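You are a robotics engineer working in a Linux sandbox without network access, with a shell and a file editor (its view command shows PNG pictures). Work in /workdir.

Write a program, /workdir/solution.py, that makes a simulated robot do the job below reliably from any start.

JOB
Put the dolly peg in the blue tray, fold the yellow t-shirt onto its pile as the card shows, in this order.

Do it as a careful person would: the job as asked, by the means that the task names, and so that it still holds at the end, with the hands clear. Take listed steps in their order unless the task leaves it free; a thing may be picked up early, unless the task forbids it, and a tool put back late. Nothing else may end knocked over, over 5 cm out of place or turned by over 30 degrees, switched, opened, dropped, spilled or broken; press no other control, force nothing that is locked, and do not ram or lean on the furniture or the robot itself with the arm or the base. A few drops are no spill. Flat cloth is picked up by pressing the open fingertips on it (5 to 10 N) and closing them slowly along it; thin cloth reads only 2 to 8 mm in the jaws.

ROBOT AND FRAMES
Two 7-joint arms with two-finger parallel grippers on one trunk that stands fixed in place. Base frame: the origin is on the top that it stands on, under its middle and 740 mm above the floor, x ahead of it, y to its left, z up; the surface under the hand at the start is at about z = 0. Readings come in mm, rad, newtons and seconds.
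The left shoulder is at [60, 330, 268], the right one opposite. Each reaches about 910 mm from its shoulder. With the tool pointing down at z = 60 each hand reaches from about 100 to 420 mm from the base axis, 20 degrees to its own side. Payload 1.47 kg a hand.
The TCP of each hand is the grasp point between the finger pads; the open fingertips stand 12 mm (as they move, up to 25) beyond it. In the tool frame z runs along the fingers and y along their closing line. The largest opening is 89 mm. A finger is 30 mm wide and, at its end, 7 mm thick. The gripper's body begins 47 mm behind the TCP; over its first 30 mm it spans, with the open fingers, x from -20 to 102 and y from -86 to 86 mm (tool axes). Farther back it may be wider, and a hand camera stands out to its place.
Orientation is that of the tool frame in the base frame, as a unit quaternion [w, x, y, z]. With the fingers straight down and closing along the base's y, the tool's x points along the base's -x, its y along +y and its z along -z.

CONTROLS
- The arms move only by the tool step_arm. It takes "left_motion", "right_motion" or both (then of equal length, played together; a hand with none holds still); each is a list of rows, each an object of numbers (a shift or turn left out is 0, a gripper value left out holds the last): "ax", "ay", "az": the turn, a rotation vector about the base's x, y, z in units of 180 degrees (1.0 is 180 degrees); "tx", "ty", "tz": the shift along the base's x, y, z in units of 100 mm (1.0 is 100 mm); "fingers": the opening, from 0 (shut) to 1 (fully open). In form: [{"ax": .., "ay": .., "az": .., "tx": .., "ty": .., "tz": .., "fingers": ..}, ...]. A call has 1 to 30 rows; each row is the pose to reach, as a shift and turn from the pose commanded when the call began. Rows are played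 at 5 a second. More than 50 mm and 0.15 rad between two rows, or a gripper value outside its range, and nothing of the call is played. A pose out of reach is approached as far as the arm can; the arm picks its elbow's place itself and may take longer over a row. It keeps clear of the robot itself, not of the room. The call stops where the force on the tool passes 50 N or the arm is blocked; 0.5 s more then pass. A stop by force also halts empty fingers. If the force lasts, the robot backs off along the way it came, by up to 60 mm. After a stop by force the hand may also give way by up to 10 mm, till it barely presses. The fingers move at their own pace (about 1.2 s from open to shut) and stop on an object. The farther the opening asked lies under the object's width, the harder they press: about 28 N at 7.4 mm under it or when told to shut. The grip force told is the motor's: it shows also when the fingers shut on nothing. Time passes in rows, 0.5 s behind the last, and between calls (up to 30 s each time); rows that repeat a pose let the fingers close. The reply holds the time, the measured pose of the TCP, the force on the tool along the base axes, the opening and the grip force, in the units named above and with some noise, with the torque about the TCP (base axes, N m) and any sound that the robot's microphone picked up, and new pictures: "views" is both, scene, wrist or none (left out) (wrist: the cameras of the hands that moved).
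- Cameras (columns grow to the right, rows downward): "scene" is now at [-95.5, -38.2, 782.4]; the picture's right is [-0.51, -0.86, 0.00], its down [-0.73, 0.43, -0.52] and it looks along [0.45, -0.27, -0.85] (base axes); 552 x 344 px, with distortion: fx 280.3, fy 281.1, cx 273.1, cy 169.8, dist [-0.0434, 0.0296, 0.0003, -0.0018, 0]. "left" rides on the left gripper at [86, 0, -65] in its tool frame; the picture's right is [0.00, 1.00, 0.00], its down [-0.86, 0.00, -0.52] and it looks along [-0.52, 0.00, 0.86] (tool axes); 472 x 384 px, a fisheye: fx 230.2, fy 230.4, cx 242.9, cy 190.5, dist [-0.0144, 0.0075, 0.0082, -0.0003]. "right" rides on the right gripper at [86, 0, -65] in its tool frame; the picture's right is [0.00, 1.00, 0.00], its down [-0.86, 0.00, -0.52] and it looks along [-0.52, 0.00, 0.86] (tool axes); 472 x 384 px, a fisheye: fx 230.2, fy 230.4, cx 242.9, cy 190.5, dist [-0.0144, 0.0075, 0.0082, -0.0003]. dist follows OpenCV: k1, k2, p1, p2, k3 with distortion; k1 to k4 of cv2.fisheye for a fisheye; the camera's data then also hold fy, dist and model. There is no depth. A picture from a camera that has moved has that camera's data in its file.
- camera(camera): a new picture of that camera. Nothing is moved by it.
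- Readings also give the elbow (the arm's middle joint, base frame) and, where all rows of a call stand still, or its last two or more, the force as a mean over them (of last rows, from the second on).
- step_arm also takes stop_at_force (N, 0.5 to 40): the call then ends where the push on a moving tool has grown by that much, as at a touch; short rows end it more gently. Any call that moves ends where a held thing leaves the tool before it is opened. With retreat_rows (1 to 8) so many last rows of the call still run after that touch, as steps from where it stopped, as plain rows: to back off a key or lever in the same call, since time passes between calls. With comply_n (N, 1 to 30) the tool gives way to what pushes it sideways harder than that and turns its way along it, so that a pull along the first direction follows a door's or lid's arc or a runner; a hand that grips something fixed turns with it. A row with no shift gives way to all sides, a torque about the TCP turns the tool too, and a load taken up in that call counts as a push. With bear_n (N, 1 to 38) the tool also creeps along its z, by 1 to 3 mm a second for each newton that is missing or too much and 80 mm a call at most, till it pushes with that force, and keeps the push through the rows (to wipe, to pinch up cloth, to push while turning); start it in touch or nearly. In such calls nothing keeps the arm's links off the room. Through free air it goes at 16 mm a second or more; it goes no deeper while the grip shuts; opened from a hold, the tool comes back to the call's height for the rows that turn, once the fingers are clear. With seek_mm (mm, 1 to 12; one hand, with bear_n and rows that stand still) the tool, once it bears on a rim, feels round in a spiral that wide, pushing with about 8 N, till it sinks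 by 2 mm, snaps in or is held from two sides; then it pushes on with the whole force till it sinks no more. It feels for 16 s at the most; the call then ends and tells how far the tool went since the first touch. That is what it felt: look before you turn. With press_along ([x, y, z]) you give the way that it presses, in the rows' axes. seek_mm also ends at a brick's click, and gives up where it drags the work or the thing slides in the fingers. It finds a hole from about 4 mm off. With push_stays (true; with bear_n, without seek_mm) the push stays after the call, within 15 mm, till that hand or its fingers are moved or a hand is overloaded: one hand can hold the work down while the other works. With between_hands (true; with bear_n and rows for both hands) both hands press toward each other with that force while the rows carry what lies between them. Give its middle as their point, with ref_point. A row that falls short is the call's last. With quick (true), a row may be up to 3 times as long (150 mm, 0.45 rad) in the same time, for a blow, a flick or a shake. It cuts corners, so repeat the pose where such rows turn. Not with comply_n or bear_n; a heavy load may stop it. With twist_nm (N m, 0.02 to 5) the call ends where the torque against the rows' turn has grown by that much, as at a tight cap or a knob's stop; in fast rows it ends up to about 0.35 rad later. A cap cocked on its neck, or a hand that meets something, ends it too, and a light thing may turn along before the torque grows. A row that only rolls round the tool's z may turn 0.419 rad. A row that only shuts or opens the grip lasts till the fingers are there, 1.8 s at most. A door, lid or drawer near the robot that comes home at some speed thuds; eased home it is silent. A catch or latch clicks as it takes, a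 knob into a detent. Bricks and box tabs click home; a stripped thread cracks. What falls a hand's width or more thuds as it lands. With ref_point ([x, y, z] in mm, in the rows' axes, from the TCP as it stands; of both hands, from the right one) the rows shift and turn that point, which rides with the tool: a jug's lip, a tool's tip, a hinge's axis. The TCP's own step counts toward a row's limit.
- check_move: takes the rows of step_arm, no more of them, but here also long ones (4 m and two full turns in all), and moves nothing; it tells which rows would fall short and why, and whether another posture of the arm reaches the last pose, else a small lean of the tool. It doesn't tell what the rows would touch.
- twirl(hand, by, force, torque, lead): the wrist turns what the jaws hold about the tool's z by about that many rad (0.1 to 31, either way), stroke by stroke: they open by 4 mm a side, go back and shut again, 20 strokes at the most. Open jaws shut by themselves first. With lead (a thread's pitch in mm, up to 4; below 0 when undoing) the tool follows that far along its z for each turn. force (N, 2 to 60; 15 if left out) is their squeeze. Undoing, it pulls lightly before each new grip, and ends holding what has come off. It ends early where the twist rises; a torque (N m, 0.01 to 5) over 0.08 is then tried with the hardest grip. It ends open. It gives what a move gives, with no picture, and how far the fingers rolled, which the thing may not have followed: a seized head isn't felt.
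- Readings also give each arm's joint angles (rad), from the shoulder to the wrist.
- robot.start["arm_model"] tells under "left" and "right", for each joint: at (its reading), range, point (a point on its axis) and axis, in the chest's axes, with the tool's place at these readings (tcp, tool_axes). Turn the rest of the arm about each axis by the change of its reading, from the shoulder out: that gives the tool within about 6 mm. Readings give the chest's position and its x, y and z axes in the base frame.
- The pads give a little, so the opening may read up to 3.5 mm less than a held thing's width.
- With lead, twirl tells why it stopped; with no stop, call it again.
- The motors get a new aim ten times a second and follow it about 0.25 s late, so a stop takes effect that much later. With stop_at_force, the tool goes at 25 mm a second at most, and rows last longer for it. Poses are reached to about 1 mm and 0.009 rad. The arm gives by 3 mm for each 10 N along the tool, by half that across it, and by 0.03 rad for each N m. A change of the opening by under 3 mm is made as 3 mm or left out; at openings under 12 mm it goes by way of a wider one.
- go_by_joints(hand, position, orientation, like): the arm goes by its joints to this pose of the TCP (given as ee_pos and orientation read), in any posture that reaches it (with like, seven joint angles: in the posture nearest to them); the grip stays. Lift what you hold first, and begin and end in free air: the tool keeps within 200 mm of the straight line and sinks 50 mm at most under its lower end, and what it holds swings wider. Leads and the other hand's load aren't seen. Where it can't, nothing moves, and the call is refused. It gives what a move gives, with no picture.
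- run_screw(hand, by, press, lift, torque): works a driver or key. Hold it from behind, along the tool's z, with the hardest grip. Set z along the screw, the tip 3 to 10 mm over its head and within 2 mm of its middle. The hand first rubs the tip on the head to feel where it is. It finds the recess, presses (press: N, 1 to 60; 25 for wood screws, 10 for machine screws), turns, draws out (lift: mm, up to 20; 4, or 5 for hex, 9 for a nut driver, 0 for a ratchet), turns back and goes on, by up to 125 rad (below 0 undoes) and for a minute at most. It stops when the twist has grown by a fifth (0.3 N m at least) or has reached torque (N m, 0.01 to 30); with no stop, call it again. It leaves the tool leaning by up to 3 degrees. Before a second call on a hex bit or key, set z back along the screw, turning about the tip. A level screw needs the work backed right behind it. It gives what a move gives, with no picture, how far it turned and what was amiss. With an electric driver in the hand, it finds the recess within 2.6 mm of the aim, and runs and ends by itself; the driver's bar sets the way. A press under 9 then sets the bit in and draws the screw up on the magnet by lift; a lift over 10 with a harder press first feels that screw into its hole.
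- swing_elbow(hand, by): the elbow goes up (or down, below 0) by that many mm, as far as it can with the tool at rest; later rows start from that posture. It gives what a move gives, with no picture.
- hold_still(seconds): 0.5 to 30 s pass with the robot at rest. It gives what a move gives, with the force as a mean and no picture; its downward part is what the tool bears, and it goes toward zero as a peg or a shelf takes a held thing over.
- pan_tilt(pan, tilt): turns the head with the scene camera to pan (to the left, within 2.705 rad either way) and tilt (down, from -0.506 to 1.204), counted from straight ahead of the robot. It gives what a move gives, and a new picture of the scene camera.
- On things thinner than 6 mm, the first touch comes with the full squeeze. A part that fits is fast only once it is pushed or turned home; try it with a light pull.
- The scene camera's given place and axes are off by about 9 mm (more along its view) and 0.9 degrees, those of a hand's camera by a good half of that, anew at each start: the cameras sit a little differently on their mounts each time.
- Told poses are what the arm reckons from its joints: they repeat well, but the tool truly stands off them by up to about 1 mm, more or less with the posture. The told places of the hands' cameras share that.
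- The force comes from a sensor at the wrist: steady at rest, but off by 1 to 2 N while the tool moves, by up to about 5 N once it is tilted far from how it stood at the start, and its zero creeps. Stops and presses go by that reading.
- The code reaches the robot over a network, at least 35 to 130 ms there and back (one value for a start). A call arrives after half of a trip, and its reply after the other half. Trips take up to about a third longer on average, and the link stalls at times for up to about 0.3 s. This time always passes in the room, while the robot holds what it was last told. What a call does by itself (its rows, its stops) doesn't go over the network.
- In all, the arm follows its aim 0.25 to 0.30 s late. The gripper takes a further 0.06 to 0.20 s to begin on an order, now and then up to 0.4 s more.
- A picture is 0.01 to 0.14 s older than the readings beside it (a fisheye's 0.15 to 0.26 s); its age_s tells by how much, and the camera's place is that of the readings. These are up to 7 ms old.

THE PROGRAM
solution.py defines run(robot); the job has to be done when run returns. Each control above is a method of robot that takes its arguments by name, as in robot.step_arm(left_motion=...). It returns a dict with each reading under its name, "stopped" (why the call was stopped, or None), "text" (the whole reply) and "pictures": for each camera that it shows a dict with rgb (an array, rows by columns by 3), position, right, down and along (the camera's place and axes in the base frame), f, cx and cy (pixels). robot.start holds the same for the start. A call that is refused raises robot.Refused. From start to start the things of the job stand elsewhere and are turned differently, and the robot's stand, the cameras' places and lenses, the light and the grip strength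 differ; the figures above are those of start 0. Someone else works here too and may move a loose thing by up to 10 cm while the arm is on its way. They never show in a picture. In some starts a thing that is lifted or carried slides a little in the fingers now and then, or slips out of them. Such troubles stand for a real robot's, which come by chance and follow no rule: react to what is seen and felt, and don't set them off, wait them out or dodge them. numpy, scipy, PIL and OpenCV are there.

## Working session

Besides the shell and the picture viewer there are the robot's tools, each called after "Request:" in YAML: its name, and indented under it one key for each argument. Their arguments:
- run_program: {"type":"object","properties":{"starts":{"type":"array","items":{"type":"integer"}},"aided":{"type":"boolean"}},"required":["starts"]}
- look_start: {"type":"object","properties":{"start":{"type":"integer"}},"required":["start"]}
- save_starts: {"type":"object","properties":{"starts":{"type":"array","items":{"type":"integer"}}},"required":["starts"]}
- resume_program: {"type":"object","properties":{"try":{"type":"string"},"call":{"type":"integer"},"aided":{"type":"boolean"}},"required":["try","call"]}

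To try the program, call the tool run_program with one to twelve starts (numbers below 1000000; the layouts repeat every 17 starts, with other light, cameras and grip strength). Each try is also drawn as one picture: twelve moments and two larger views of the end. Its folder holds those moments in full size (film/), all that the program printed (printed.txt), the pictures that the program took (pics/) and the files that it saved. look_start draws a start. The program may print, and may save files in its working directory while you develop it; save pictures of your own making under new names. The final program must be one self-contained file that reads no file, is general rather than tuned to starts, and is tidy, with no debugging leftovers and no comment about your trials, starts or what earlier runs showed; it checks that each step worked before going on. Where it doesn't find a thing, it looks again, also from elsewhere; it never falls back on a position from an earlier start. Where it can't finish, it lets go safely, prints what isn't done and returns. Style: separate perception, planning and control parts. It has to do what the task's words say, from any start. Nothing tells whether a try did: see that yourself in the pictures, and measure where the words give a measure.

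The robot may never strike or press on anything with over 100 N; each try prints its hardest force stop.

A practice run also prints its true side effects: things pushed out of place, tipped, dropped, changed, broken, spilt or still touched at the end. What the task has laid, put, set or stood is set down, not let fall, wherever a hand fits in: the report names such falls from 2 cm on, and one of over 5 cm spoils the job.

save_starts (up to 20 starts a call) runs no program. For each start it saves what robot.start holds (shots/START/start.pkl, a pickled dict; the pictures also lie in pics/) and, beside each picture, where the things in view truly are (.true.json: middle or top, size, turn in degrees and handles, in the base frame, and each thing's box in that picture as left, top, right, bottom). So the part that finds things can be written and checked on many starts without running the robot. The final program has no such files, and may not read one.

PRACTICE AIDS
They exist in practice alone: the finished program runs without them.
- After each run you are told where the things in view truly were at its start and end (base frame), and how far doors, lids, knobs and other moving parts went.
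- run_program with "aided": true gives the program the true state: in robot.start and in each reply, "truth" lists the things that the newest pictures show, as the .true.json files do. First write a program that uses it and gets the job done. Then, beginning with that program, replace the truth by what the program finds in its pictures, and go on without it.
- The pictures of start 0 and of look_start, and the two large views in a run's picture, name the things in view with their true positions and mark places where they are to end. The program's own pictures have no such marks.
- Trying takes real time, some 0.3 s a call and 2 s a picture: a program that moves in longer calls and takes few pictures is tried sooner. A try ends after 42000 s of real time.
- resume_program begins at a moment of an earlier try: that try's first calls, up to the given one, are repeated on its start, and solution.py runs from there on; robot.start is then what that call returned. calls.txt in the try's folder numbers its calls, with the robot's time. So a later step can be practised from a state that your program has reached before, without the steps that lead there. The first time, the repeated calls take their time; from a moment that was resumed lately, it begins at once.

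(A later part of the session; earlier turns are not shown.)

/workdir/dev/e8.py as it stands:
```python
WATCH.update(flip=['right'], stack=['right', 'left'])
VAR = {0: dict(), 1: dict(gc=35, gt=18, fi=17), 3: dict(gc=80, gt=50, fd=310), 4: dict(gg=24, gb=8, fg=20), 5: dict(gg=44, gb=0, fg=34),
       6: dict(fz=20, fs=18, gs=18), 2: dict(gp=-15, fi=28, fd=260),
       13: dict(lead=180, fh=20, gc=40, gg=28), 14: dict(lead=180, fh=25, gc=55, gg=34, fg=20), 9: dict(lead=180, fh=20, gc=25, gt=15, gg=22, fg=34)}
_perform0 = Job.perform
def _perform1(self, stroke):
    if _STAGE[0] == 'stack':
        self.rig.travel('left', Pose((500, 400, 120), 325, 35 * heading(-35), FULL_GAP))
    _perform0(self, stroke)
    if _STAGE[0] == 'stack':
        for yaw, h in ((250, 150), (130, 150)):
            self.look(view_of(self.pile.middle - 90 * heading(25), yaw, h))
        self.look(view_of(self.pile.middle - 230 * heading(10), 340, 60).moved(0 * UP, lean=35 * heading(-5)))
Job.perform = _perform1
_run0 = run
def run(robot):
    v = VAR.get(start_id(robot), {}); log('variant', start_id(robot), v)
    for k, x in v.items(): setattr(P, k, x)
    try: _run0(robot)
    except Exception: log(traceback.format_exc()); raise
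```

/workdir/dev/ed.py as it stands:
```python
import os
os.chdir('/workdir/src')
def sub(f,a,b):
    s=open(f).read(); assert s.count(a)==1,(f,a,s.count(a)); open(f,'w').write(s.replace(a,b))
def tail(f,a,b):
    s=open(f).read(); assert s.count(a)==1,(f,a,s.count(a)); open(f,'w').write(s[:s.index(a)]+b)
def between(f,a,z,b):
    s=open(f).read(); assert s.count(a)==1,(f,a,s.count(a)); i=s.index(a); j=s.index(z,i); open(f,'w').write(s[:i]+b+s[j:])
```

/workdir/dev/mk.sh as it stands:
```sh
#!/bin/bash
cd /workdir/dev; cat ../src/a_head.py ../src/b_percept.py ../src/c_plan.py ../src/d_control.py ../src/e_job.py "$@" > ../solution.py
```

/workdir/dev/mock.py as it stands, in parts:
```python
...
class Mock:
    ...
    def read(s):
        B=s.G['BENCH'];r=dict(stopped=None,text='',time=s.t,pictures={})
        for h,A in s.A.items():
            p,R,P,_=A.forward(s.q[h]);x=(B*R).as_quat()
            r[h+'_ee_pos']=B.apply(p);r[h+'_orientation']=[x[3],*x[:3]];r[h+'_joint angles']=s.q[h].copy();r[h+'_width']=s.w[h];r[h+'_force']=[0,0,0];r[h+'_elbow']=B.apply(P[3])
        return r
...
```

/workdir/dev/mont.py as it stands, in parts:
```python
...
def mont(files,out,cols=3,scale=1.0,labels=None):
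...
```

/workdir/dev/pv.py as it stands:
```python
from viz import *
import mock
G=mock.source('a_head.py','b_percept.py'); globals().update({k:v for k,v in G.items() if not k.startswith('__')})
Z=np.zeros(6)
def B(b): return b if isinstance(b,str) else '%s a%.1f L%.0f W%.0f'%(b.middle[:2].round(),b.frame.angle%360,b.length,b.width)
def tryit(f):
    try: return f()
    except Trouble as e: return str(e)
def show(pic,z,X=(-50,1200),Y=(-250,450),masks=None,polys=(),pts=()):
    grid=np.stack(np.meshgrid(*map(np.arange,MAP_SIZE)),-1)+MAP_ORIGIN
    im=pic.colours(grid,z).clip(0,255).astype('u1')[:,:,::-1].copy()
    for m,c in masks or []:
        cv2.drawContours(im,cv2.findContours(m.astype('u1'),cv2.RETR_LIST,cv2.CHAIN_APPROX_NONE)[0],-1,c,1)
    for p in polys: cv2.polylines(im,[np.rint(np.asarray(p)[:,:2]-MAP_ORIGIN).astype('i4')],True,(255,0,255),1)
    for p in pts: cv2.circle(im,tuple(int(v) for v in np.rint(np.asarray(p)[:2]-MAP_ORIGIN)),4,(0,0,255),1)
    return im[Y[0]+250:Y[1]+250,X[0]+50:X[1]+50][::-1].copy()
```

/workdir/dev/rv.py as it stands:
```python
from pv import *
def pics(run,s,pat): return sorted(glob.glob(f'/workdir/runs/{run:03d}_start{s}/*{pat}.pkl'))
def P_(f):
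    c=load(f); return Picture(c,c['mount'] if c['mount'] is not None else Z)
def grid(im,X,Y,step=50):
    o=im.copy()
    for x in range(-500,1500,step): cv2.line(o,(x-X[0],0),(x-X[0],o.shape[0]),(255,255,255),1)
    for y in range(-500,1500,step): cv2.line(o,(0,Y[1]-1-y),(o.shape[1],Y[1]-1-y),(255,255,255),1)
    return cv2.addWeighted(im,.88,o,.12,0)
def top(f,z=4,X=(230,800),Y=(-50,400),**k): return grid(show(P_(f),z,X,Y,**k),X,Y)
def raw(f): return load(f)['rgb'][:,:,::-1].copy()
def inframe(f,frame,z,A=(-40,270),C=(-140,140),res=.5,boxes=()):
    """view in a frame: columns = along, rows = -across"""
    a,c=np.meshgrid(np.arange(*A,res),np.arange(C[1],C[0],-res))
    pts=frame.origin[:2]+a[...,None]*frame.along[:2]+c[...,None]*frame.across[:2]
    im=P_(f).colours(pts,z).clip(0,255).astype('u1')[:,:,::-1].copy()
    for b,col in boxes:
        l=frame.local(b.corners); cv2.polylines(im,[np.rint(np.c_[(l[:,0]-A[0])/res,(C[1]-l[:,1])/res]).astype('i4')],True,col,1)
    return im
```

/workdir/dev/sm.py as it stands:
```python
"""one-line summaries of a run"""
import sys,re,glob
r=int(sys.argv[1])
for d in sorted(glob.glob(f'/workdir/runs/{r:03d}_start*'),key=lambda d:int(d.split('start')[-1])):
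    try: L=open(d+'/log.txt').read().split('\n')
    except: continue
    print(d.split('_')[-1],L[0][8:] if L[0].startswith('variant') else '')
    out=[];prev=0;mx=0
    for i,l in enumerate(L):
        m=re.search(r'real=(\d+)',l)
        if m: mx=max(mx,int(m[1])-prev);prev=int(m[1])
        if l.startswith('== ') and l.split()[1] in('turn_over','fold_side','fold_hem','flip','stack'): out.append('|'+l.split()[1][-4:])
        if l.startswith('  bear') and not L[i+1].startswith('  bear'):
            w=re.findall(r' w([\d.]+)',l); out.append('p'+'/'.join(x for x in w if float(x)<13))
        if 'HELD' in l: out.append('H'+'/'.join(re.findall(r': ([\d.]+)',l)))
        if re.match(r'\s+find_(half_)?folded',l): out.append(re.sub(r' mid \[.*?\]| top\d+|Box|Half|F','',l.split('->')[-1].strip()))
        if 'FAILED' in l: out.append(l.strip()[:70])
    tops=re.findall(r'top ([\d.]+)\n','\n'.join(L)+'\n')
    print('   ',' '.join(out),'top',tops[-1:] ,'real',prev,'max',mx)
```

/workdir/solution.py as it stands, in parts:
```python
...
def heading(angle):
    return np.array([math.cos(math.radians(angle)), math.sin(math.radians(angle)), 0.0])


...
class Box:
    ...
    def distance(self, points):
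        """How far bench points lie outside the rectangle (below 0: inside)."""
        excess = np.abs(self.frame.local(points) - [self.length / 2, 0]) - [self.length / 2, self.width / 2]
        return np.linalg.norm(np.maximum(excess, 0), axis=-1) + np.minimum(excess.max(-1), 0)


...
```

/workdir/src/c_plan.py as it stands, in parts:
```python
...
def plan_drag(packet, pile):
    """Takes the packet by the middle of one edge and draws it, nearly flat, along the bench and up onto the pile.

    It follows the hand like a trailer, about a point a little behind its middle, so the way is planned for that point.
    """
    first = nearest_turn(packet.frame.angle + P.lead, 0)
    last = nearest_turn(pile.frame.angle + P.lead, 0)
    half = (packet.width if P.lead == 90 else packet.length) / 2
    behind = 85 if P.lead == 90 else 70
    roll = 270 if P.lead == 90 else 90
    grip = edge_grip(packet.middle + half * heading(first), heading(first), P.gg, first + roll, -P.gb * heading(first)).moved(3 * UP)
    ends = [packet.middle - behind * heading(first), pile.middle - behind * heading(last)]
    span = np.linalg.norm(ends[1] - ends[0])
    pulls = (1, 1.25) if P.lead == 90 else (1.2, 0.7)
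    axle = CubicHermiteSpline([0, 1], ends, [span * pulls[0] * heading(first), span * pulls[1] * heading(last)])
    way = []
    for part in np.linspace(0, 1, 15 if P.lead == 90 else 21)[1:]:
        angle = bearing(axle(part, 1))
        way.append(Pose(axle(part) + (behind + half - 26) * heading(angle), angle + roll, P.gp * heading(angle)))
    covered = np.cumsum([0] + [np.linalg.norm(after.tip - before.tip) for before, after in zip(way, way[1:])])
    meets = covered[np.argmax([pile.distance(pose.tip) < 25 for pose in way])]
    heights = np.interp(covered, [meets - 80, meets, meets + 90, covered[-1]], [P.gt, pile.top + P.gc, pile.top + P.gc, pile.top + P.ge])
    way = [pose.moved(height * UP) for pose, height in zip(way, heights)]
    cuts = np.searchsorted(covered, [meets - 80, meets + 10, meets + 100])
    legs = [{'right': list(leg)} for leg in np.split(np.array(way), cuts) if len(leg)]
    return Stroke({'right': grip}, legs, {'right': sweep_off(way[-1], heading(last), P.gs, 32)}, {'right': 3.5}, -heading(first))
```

View /workdir/dev/m1.png

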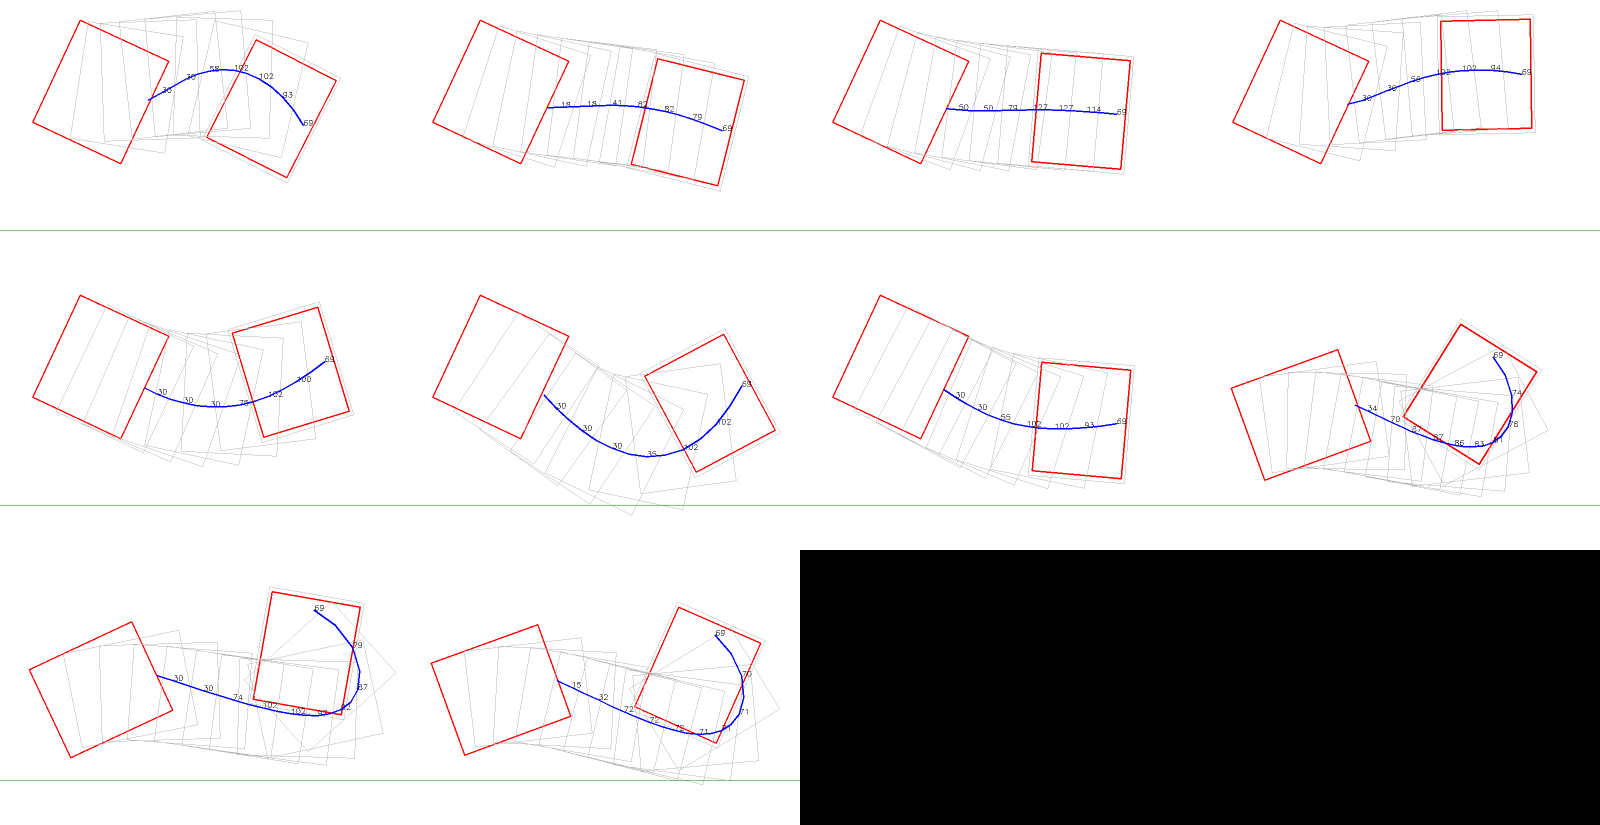

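```bash
cd /workdir/dev; cat > t2.py <<'E'
from ed import *
sub('c_plan.py',"""    meets = covered[np.argmax([pile.distance(pose.tip) < 25 for pose in way])]
""","""    fronts = [pose.tip + np.outer([-1, 0, 1], 105 * heading(pose.yaw)) for pose in way]
    meets = covered[np.argmax([pile.distance(front).min() < 25 for front in fronts])]
""")
sub('c_plan.py',"meets + 90, covered[-1]]","min(meets + 110, covered[-1] - 70), covered[-1]]")
E
python3 t2.py; sed -i 's/340, 60).moved/340, 115).moved/; s/pile.middle - 230/pile.middle - 260/' e8.py; python3 t.py | cut -c60-; ./mk.sh dbg.py ids.py e8.py; cd ..; python3 -c "import ast;ast.parse(open('solution.py').read())"
```

```text
153 stack: gap=328 card=70 llim=112 rlim=79 rlean=-28 err=-0 t=188
153 stack: gap=328 card=63 llim=112 rlim=79 rlean=-28 err=-0 t=187
53 stack: gap=328 card=70 llim=112 rlim=78 rlean=-28 err=-0 t=187
153 stack: gap=328 card=78 llim=112 rlim=80 rlean=-33 err=-0 t=188
154 stack: gap=328 card=74 llim=112 rlim=79 rlean=-32 err=-0 t=188
154 stack: gap=328 card=64 llim=112 rlim=80 rlean=-35 err=-0 t=189
154 stack: gap=328 card=56 llim=112 rlim=79 rlean=-28 err=-0 t=188
152 stack: gap=394 card=56 llim=112 rlim=76 rlean=-28 err=-0 t=189
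152 stack: gap=394 card=60 llim=112 rlim=76 rlean=-34 err=-0 t=191
53 stack: gap=394 card=32 llim=112 rlim=76 rlean=-28 err=-0 t=190
```

Request:
run_program:
  starts: [0,1,2,3,4,5,6,9,13,14]
  aided: true

```text
start 0: the program ran to its end; ended at 228 s after 138 calls; force stops 0; side effects: none; picture: runs/013_start0/film.png
truly, at the start (base frame, mm): dolly peg middle [642.0, -356.0, 8.0], turned -111.0 degrees; dolly tray top [206.0, 18.0, 4.0], turned 109.0 degrees; yellow t-shirt middle [377.0, -259.0, 2.0], its own corners (two of the hem, then the upper outer ends) [[659.0, -213.0, 2.0], [424.0, 22.0, 2.0], [118.0, -162.0, 3.0], [475.0, -519.0, 3.0]], the middle of its top edge [234.0, -402.0, 2.0], 100% lying open; folding card middle [363.0, -704.0, 133.0], turned 128.0 degrees; blue tray middle [206.0, 18.0, 15.0], turned 109.0 degrees; folded yellow t-shirt middle [725.0, -537.0, 31.0], turned 108.0 degrees; folded yellow t-shirt middle [733.0, -542.0, 10.0], turned 106.0 degrees
truly, at the end (base frame, mm): dolly peg middle [205.0, 16.0, 12.0], turned -161.0 degrees; dolly tray top [206.0, 18.0, 4.0], turned 109.0 degrees; yellow t-shirt middle [529.0, -265.0, 13.0], its own corners (two of the hem, then the upper outer ends) [[472.0, -410.0, 21.0], [419.0, -214.0, 12.0], [510.0, -310.0, 5.0], [467.0, -239.0, 22.0]], the middle of its top edge [418.0, -287.0, 2.0], 31% lying open; folded yellow t-shirt middle [725.0, -537.0, 31.0], turned 108.0 degrees; folded yellow t-shirt middle [733.0, -542.0, 10.0], turned 106.0 degrees; blue tray middle [206.0, 18.0, 15.0], turned 109.0 degrees
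Not done: no yellow cloth is in view

start 1: the program ran to its end; ended at 210 s after 118 calls; force stops 0; side effects: kid tee is still touched; picture: runs/013_start1/film.png
truly, at the start (base frame, mm): dolly peg middle [668.0, -346.0, 8.0], turned 178.0 degrees; dolly tray top [348.0, -30.0, 4.0], turned 130.0 degrees; yellow t-shirt middle [413.0, -294.0, 2.0], its own corners (two of the hem, then the upper outer ends) [[694.0, -248.0, 2.0], [459.0, -13.0, 2.0], [153.0, -197.0, 3.0], [510.0, -554.0, 3.0]], the middle of its top edge [269.0, -438.0, 2.0], 100% lying open; blue tray middle [348.0, -30.0, 15.0], turned 130.0 degrees; folding card middle [314.0, -692.0, 133.0], turned 138.0 degrees
truly, at the end (base frame, mm): dolly peg middle [350.0, -29.0, 12.0], turned -140.0 degrees; dolly tray top [348.0, -30.0, 4.0], turned 130.0 degrees; yellow t-shirt middle [408.0, -256.0, 12.0], its own corners (two of the hem, then the upper outer ends) [[456.0, -381.0, 2.0], [530.0, -344.0, 12.0], [338.0, -273.0, 15.0], [461.0, -235.0, 5.0]], the middle of its top edge [434.0, -338.0, 2.0], 29% lying open; blue tray middle [348.0, -30.0, 15.0], turned 130.0 degrees; folding card middle [314.0, -692.0, 133.0], turned 138.0 degrees
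Not done: a move was stopped (stopped in row 1 (left hand): the held thing left the tool; the commanded pose is now the measured one)

start 2: the program ran to its end; ended at 279 s after 187 calls; force stops 0; side effects: none; picture: runs/013_start2/film.png
truly, at the start (base frame, mm): dolly peg middle [711.0, -318.0, 8.0], turned -131.0 degrees; dolly tray top [211.0, -72.0, 4.0], turned 130.0 degrees; yellow t-shirt middle [413.0, -294.0, 2.0], its own corners (two of the hem, then the upper outer ends) [[694.0, -248.0, 2.0], [459.0, -13.0, 2.0], [153.0, -197.0, 3.0], [510.0, -554.0, 3.0]], the middle of its top edge [269.0, -438.0, 2.0], 100% lying open; folding card middle [452.0, -780.0, 133.0], turned 129.0 degrees; blue tray middle [211.0, -72.0, 15.0], turned 130.0 degrees; folded yellow t-shirt middle [687.0, -603.0, 31.0], turned 130.0 degrees; folded yellow t-shirt middle [687.0, -601.0, 10.0], turned 127.0 degrees
truly, at the end (base frame, mm): dolly peg middle [208.0, -75.0, 12.0], turned -139.0 degrees; dolly tray top [211.0, -72.0, 4.0], turned 130.0 degrees; yellow t-shirt middle [689.0, -593.0, 51.0], its own corners (two of the hem, then the upper outer ends) [[672.0, -720.0, 46.0], [546.0, -587.0, 31.0], [696.0, -642.0, 47.0], [617.0, -577.0, 55.0]], the middle of its top edge [594.0, -657.0, 44.0], 30% lying open; folded yellow t-shirt middle [696.0, -614.0, 31.0], turned 127.0 degrees; folded yellow t-shirt middle [689.0, -602.0, 10.0], turned 127.0 degrees; folding card middle [452.0, -780.0, 133.0], turned 129.0 degrees; blue tray middle [211.0, -72.0, 15.0], turned 130.0 degrees

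start 3: the program ran to its end; ended at 236 s after 139 calls; force stops 0; side effects: none; picture: runs/013_start3/film.png
truly, at the start (base frame, mm): dolly peg middle [622.0, -398.0, 8.0], turned -128.0 degrees; dolly tray top [297.0, 28.0, 4.0], turned 142.0 degrees; yellow t-shirt middle [413.0, -294.0, 2.0], its own corners (two of the hem, then the upper outer ends) [[694.0, -248.0, 2.0], [459.0, -13.0, 2.0], [153.0, -197.0, 3.0], [510.0, -554.0, 3.0]], the middle of its top edge [269.0, -438.0, 2.0], 100% lying open; blue tray middle [297.0, 28.0, 15.0], turned 142.0 degrees; folded yellow t-shirt middle [735.0, -554.0, 31.0], turned 130.0 degrees; folding card middle [478.0, -796.0, 133.0], turned 123.0 degrees; folded yellow t-shirt middle [735.0, -552.0, 10.0], turned 127.0 degrees
truly, at the end (base frame, mm): dolly peg middle [296.0, 25.0, 12.0], turned -128.0 degrees; dolly tray top [297.0, 28.0, 4.0], turned 142.0 degrees; yellow t-shirt middle [525.0, -261.0, 11.0], its own corners (two of the hem, then the upper outer ends) [[465.0, -400.0, 14.0], [403.0, -212.0, 2.0], [510.0, -311.0, 5.0], [474.0, -215.0, 15.0]], the middle of its top edge [415.0, -290.0, 2.0], 31% lying open; blue tray middle [297.0, 28.0, 15.0], turned 142.0 degrees; folded yellow t-shirt middle [735.0, -554.0, 31.0], turned 130.0 degrees; folded yellow t-shirt middle [735.0, -552.0, 10.0], turned 127.0 degrees
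Not done: no yellow cloth is in view

start 4: the program ran to its end; ended at 231 s after 139 calls; force stops 0; side effects: none; picture: runs/013_start4/film.png
truly, at the start (base frame, mm): dolly peg middle [665.0, -393.0, 8.0], turned -126.0 degrees; dolly tray top [212.0, -28.0, 4.0], turned 141.0 degrees; yellow t-shirt middle [413.0, -294.0, 2.0], its own corners (two of the hem, then the upper outer ends) [[694.0, -248.0, 2.0], [459.0, -13.0, 2.0], [153.0, -197.0, 3.0], [510.0, -554.0, 3.0]], the middle of its top edge [269.0, -438.0, 2.0], 100% lying open; folding card middle [465.0, -758.0, 133.0], turned 134.0 degrees; blue tray middle [212.0, -28.0, 15.0], turned 141.0 degrees
truly, at the end (base frame, mm): dolly peg middle [211.0, -30.0, 12.0], turned -129.0 degrees; dolly tray top [212.0, -28.0, 4.0], turned 141.0 degrees; yellow t-shirt middle [517.0, -264.0, 11.0], its own corners (two of the hem, then the upper outer ends) [[465.0, -414.0, 15.0], [393.0, -209.0, 2.0], [478.0, -302.0, 5.0], [449.0, -249.0, 21.0]], the middle of its top edge [414.0, -281.0, 4.0], 32% lying open; folded yellow t-shirt middle [797.0, -512.0, 31.0], turned 135.0 degrees; folded yellow t-shirt middle [800.0, -513.0, 10.0], turned 133.0 degrees; blue tray middle [212.0, -28.0, 15.0], turned 141.0 degrees
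Not done: no yellow cloth is in view

start 5: the program ran to its end; ended at 245 s after 142 calls; force stops 0; side effects: none; picture: runs/013_start5/film.png
truly, at the start (base frame, mm): dolly peg middle [650.0, -437.0, 8.0], turned -120.0 degrees; dolly tray top [205.0, -67.0, 4.0], turned 133.0 degrees; yellow t-shirt middle [413.0, -294.0, 2.0], its own corners (two of the hem, then the upper outer ends) [[694.0, -248.0, 2.0], [459.0, -13.0, 2.0], [153.0, -197.0, 3.0], [510.0, -554.0, 3.0]], the middle of its top edge [269.0, -438.0, 2.0], 100% lying open; folding card middle [341.0, -692.0, 133.0], turned 134.0 degrees; blue tray middle [205.0, -67.0, 15.0], turned 133.0 degrees
truly, at the end (base frame, mm): dolly peg middle [177.0, -41.0, 12.0], turned -149.0 degrees; dolly tray top [180.0, -37.0, 4.0], turned 120.0 degrees; yellow t-shirt middle [528.0, -257.0, 11.0], its own corners (two of the hem, then the upper outer ends) [[480.0, -416.0, 15.0], [423.0, -227.0, 1.0], [510.0, -305.0, 5.0], [468.0, -216.0, 18.0]], the middle of its top edge [415.0, -270.0, 2.0], 31% lying open; folded yellow t-shirt middle [760.0, -553.0, 31.0], turned 152.0 degrees; folded yellow t-shirt middle [767.0, -557.0, 10.0], turned 149.0 degrees
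Not done: no yellow cloth is in view

start 6: the program ran to its end; ended at 226 s after 139 calls; force stops 0; side effects: none; picture: runs/013_start6/film.png
truly, at the start (base frame, mm): dolly peg middle [729.0, -387.0, 8.0], turned -127.0 degrees; dolly tray top [202.0, -37.0, 4.0], turned 167.0 degrees; yellow t-shirt middle [413.0, -294.0, 2.0], its own corners (two of the hem, then the upper outer ends) [[694.0, -248.0, 2.0], [459.0, -13.0, 2.0], [153.0, -197.0, 3.0], [510.0, -554.0, 3.0]], the middle of its top edge [269.0, -438.0, 2.0], 100% lying open; folding card middle [468.0, -789.0, 133.0], turned 139.0 degrees; blue tray middle [202.0, -37.0, 15.0], turned 167.0 degrees; folded yellow t-shirt middle [752.0, -619.0, 31.0], turned 163.0 degrees; folded yellow t-shirt middle [753.0, -616.0, 10.0], turned 160.0 degrees
truly, at the end (base frame, mm): dolly peg middle [202.0, -39.0, 12.0], turned -104.0 degrees; dolly tray top [202.0, -37.0, 4.0], turned 167.0 degrees; yellow t-shirt middle [525.0, -259.0, 12.0], its own corners (two of the hem, then the upper outer ends) [[486.0, -407.0, 22.0], [426.0, -240.0, 2.0], [507.0, -304.0, 5.0], [453.0, -227.0, 27.0]], the middle of its top edge [415.0, -268.0, 2.0], 32% lying open
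Not done: no yellow cloth is in view

start 9: the program ran to its end; ended at 216 s after 139 calls; force stops 0; side effects: none; picture: runs/013_start9/film.png
truly, at the start (base frame, mm): dolly peg middle [630.0, -435.0, 8.0], turned -126.0 degrees; dolly tray top [198.0, -33.0, 4.0], turned 161.0 degrees; yellow t-shirt middle [413.0, -294.0, 2.0], its own corners (two of the hem, then the upper outer ends) [[694.0, -248.0, 2.0], [459.0, -13.0, 2.0], [153.0, -197.0, 3.0], [510.0, -554.0, 3.0]], the middle of its top edge [269.0, -438.0, 2.0], 100% lying open; folding card middle [429.0, -807.0, 133.0], turned 131.0 degrees; folded yellow t-shirt middle [739.0, -597.0, 31.0], turned 111.0 degrees; blue tray middle [198.0, -33.0, 15.0], turned 161.0 degrees; folded yellow t-shirt middle [746.0, -602.0, 10.0], turned 108.0 degrees
truly, at the end (base frame, mm): dolly peg middle [198.0, -35.0, 12.0], turned -110.0 degrees; dolly tray top [198.0, -33.0, 4.0], turned 161.0 degrees; yellow t-shirt middle [470.0, -348.0, 13.0], its own corners (two of the hem, then the upper outer ends) [[320.0, -434.0, 12.0], [416.0, -239.0, 1.0], [447.0, -391.0, 14.0], [459.0, -270.0, 24.0]], the middle of its top edge [380.0, -284.0, 2.0], 30% lying open; folded yellow t-shirt middle [739.0, -597.0, 31.0], turned 111.0 degrees
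Not done: no yellow cloth is in view

start 13: the program ran to its end; ended at 232 s after 139 calls; force stops 0; side effects: none; picture: runs/013_start13/film.png
truly, at the start (base frame, mm): dolly peg middle [600.0, -334.0, 8.0], turned -145.0 degrees; dolly tray top [236.0, 24.0, 4.0], turned 117.0 degrees; yellow t-shirt middle [377.0, -259.0, 2.0], its own corners (two of the hem, then the upper outer ends) [[659.0, -213.0, 2.0], [424.0, 22.0, 2.0], [118.0, -162.0, 3.0], [475.0, -519.0, 3.0]], the middle of its top edge [234.0, -402.0, 2.0], 100% lying open; folding card middle [370.0, -722.0, 133.0], turned 133.0 degrees; blue tray middle [236.0, 24.0, 15.0], turned 117.0 degrees; folded yellow t-shirt middle [708.0, -550.0, 31.0], turned 103.0 degrees; folded yellow t-shirt middle [715.0, -554.0, 10.0], turned 100.0 degrees
truly, at the end (base frame, mm): dolly peg middle [235.0, 22.0, 12.0], turned -153.0 degrees; dolly tray top [236.0, 24.0, 4.0], turned 117.0 degrees; yellow t-shirt middle [467.0, -348.0, 12.0], its own corners (two of the hem, then the upper outer ends) [[323.0, -418.0, 18.0], [401.0, -234.0, 11.0], [425.0, -374.0, 5.0], [471.0, -270.0, 17.0]], the middle of its top edge [372.0, -288.0, 5.0], 31% lying open; folded yellow t-shirt middle [708.0, -550.0, 31.0], turned 103.0 degrees; blue tray middle [236.0, 24.0, 15.0], turned 117.0 degrees; folded yellow t-shirt middle [715.0, -554.0, 10.0], turned 100.0 degrees; folding card middle [370.0, -722.0, 133.0], turned 133.0 degrees
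Not done: no yellow cloth is in view

start 14: the program ran to its end; ended at 230 s after 139 calls; force stops 0; side effects: none; picture: runs/013_start14/film.png
truly, at the start (base frame, mm): dolly peg middle [615.0, -438.0, 8.0], turned -159.0 degrees; dolly tray top [222.0, -54.0, 4.0], turned 123.0 degrees; yellow t-shirt middle [413.0, -294.0, 2.0], its own corners (two of the hem, then the upper outer ends) [[694.0, -248.0, 2.0], [459.0, -13.0, 2.0], [153.0, -197.0, 3.0], [510.0, -554.0, 3.0]], the middle of its top edge [269.0, -438.0, 2.0], 100% lying open; blue tray middle [222.0, -54.0, 15.0], turned 123.0 degrees; folding card middle [450.0, -814.0, 133.0], turned 138.0 degrees
truly, at the end (base frame, mm): dolly peg middle [221.0, -56.0, 12.0], turned -148.0 degrees; dolly tray top [222.0, -54.0, 4.0], turned 123.0 degrees; yellow t-shirt middle [464.0, -348.0, 12.0], its own corners (two of the hem, then the upper outer ends) [[323.0, -437.0, 5.0], [399.0, -201.0, 6.0], [438.0, -361.0, 5.0], [434.0, -287.0, 13.0]], the middle of its top edge [372.0, -292.0, 6.0], 32% lying open; blue tray middle [222.0, -54.0, 15.0], turned 123.0 degrees
Not done: no yellow cloth is in view
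```

```bash
cd /workdir/dev; python3 sm.py 13; sed -n '/== stack/,$p' ../runs/013_start0/log.txt | cut -c1-170; cat > t.py <<'E'
from rv import *
ims=[];lab=[]
for s in (0,3,4,5,6,9,13,14):
    fs=pics(13,s,'_stack')
    f=[f for f in fs][3]
    ims.append(raw(pics(13,s,'_flip')[0]));lab.append(f'{s} before')
    ims.append(raw(f));lab.append(f'{s} '+f.split('/')[-1][:-4])
mont(ims,'m1.png',4,.9,lab)
E
python3 t.py
```

```text
start0 0 {}
    |over p4.4/4.0 H4.4/4.0 |side ((270,80 a-15.8) corner [ -7. 246.] tip [325. 348.]) p2.0/1.6 H2.0/1.6 |_hem ((299,183 a-16.0) L438 W181) p7.2/5.2 H7.2/4.4 |flip ((396,154 a-18.4) L226 W196) p6.4/6.0 H4.8/4.8 |tack find_folded AILED NotSeen('no yellow cloth is in view') find_folded FAILED NotSeen('no yellow cloth is in view') find_folded AILED NotSeen('the shirt is partly hidden') find_folded FAILED NotSeen('the shirt is partly hidden') find_folded AILED NotSeen('no yellow cloth is in view') find_folded FAILED NotSeen('no yellow cloth is in view') top ['40.0'] real 3167 max 338
start1 1 {'gc': 35, 'gt': 18, 'fi': 17}
    |over p4.4/3.6 H4.4/3.6 |side ((308,74 a-14.9) corner [ -3. 250.] tip [327. 347.]) p3.2/2.4 H2.8/2.0 |_hem ((337,172 a-14.7) L439 W179) p6.4/3.6 p6.0/5.6 H6.0/5.2 |flip ((391,129 a-9.8) L238 W201) p0.0/6.8 top ['31.0'] real 3295 max 301
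start2 2 {'gp': -15, 'fi': 28, 'fd': 260}
    |over p5.9/4.3 H4.0/4.0 |side ((279,78 a-15.3) corner [ -8. 239.] tip [319. 345.]) p4.0/2.6 H2.3/1.7 |_hem ((308,178 a-15.0) L435 W185) p5.9/5.3 H5.3/4.3 |flip ((396,150 a-15.7) L229 W203) p7.3/7.3 H5.9/6.9 |tack ((604,284 a247.4) L223 W210) p5.6 p4.0 H4.0 top ['70.0'] real 4057 max 347
start3 3 {'gc': 80, 'gt': 50, 'fd': 310}
    |over p4.3/3.5 H4.3/3.5 |side ((267,78 a-15.8) corner [ -9. 240.] tip [322. 345.]) p3.2/1.9 H2.7/1.9 |_hem ((298,178 a-15.1) L434 W179) p6.5/4.3 H6.5/4.3 |flip ((396,137 a-17.2) L229 W194) p7.3/7.6 H5.9/6.5 |tack find_folded AILED NotSeen('no yellow cloth is in view') find_folded FAILED NotSeen('no yellow cloth is in view') find_folded AILED NotSeen('no yellow cloth is in view') find_folded FAILED NotSeen('no yellow cloth is in view') find_folded AILED NotSeen('no yellow cloth is in view') find_folded FAILED NotSeen('no yellow cloth is in view') top ['35.0'] real 3241 max 361
start4 4 {'gg': 24, 'gb': 8, 'fg': 20}
    |over p4.0/4.0 H4.0/4.0 |side ((261,72 a-14.7) corner [ -6. 243.] tip [326. 349.]) p3.2/1.9 H2.9/1.9 |_hem ((291,173 a-14.4) L438 W176) p4.5/4.0 H4.5/4.0 |flip ((399,140 a-14.8) L231 W192) p4.0/4.5 H4.0/4.0 |tack find_folded AILED NotSeen('no yellow cloth is in view') find_folded FAILED NotSeen('no yellow cloth is in view') find_folded AILED NotSeen('no yellow cloth is in view') find_folded FAILED NotSeen('no yellow cloth is in view') find_folded AILED NotSeen('no yellow cloth is in view') find_folded FAILED NotSeen('no yellow cloth is in view') top ['34.0'] real 3131 max 182
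start5 5 {'gg': 44, 'gb': 0, 'fg': 34}
    |over p4.2/4.6 H4.2/4.2 |side ((264,85 a-17.0) corner [ -9. 240.] tip [319. 346.]) p2.7/2.3 H2.7/2.3 |_hem ((295,183 a-16.9) L437 W180) p6.5/4.6 H6.1/4.6 |flip ((393,144 a-18.9) L227 W203) p6.8/7.2 H6.5/6.1 |tack find_folded AILED NotSeen('no yellow cloth is in view') find_folded FAILED NotSeen('no yellow cloth is in view') find_folded AILED NotSeen('no yellow cloth is in view') find_folded FAILED NotSeen('no yellow cloth is in view') find_folded AILED NotSeen('no yellow cloth is in view') find_folded FAILED NotSeen('no yellow cloth is in view') top ['33.0'] real 3461 max 372
start6 6 {'fz': 20, 'fs': 18, 'gs': 18}
    |over p4.4/4.1 H4.1/4.1 |side ((265,74 a-15.0) corner [ -8. 235.] tip [321. 347.]) p3.0/1.9 H2.2/1.9 |_hem ((294,172 a-14.8) L437 W179) p6.3/3.7 H5.9/3.7 |flip ((394,133 a-12.7) L235 W205) p4.4/6.3 H4.1/4.8 |tack find_folded AILED NotSeen('no yellow cloth is in view') find_folded FAILED NotSeen('no yellow cloth is in view') find_folded AILED NotSeen('no yellow cloth is in view') find_folded FAILED NotSeen('no yellow cloth is in view') find_folded AILED NotSeen('no yellow cloth is in view') find_folded FAILED NotSeen('no yellow cloth is in view') top ['34.0'] real 3177 max 357
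start9 9 {'lead': 180, 'fh': 20, 'gc': 25, 'gt': 15, 'gg': 22, 'fg': 34}
    |over p4.0/4.9 H4.0/4.9 |side ((255,76 a-15.3) corner [ -9. 240.] tip [323. 346.]) p4.0/2.0 H2.3/2.0 |_hem ((283,175 a-14.8) L437 W177) p6.8/5.6 H6.8/5.2 |flip ((392,131 a-14.6) L236 W194) p7.6/5.9 H7.2/5.6 |tack find_folded AILED NotSeen('no yellow cloth is in view') find_folded FAILED NotSeen('no yellow cloth is in view') find_folded AILED NotSeen('no yellow cloth is in view') find_folded FAILED NotSeen('no yellow cloth is in view') find_folded AILED NotSeen('no yellow cloth is in view') find_folded FAILED NotSeen('no yellow cloth is in view') top ['35.0'] real 2882 max 189
start13 13 {'lead': 180, 'fh': 20, 'gc': 40, 'gg': 28}
    |over p4.3/4.3 H4.3/3.9 |side ((268,79 a-15.6) corner [ -7. 247.] tip [326. 345.]) p2.7/2.3 H2.3/2.3 |_hem ((295,181 a-15.9) L438 W177) p6.2/6.2 H5.9/4.3 |flip ((396,139 a-15.6) L227 W196) p6.2/7.0 H5.1/6.6 |tack find_folded AILED NotSeen('no yellow cloth is in view') find_folded FAILED NotSeen('no yellow cloth is in view') find_folded AILED NotSeen('no yellow cloth is in view') find_folded FAILED NotSeen('no yellow cloth is in view') find_folded AILED NotSeen('no yellow cloth is in view') find_folded FAILED NotSeen('no yellow cloth is in view') top ['36.0'] real 3069 max 221
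start14 14 {'lead': 180, 'fh': 25, 'gc': 55, 'gg': 34, 'fg': 20}
    |over p4.0/4.4 H4.0/4.4 |side ((263,78 a-15.6) corner [ -9. 241.] tip [308. 335.]) p2.4/4.0 H2.4/4.0 |_hem ((292,177 a-15.9) L435 W179) p6.8/6.0 H6.4/5.2 |flip ((400,140 a-18.6) L230 W197) p7.2/6.8 H6.0/6.4 |tack find_folded AILED NotSeen('no yellow cloth is in view') find_folded FAILED NotSeen('no yellow cloth is in view') find_folded AILED NotSeen('no yellow cloth is in view') find_folded FAILED NotSeen('no yellow cloth is in view') find_folded AILED NotSeen('no yellow cloth is in view') find_folded FAILED NotSeen('no yellow cloth is in view') top ['40.0'] real 3306 max 455
== stack Box(F(599,269 a245.0) mid [551. 167.] L226 W196 top14)
  jump #120 t=210.1 real=3116 l [199 480 250] F[0 0 0] w24.4 q7=-0.47 eY286 | r [674 150 280] F[0 0 0] w23.6 q7=-0.87 eY-128
  step #121 t=211.9 real=3121 l [200 480 250] F[0 0 0] w24.4 q7=-0.47 eY286 | r [675 150 280] F[0 0 0] w88.8 q7=-0.87 eY-127
    pic 23_stack #123
      truth [[624, 44, 21], [448, 145, 12], [580, 141, 5], [499, 161, 22], [499, 93, 2]] top 40.0
    find_printed -> Box(F(607,279 a-109.9) mid [571. 179.] L212 W208 top35) [579.  244.4   0. ]
  jump #124 t=215.6 real=3132 l [200 480 250] F[0 0 0] w24.4 q7=-0.47 eY286 | r [440 226 276] F[0 0 0] w88.8 q7=0.48 eY-253
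    pic 24_stack #126
      truth [[624, 44, 21], [448, 145, 12], [580, 141, 5], [499, 161, 22], [499, 93, 2]] top 40.0
  jump #127 t=218.1 real=3139 l [200 480 250] F[0 0 0] w24.4 q7=-0.47 eY286 | r [543 145 274] F[0 0 0] w88.8 q7=-0.00 eY-243
    pic 25_stack #129
      truth [[624, 44, 21], [448, 145, 12], [580, 141, 5], [499, 161, 22], [499, 93, 2]] top 40.0
    find_printed -> Box(F(598,278 a-110.8) mid [560. 179.] L214 W202 top35) [573.1 244.6   0. ]
    find_printed -> Box(F(602,275 a-110.2) mid [565. 175.] L214 W206 top35) [576.9 242.4   0. ]
    height_of -> 22.930555445764632
    find_printed -> Box(F(603,279 a-110.1) mid [565. 174.] L224 W215 top20) [576.5 244.8   0. ]
  jump #130 t=221.3 real=3149 l [199 480 250] F[0 0 0] w24.4 q7=-0.47 eY286 | r [552 171 169] F[0 0 0] w88.8 q7=-0.30 eY-151
    pic 26_stack #132
      truth [[624, 44, 21], [448, 145, 12], [580, 141, 5], [499, 161, 22], [499, 93, 2]] top 40.0
    find_folded FAILED NotSeen('no yellow cloth is in view')
  jump #133 t=223.9 real=3157 l [199 480 250] F[0 0 0] w24.4 q7=-0.47 eY286 | r [570 189 239] F[0 0 0] w88.8 q7=0.04 eY-147
    pic 27_stack #135
      truth [[624, 44, 21], [448, 145, 12], [580, 141, 5], [499, 161, 22], [499, 93, 2]] top 40.0
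    find_folded FAILED NotSeen('the shirt is partly hidden')
  jump #136 t=227.0 real=3167 l [200 480 250] F[0 0 0] w24.4 q7=-0.47 eY286 | r [580 167 240] F[0 0 0] w88.8 q7=0.87 eY-156
    pic 28_stack #138
      truth [[624, 44, 21], [448, 145, 12], [580, 141, 5], [499, 161, 22], [499, 93, 2]] top 40.0
    find_folded FAILED NotSeen('no yellow cloth is in view')
```

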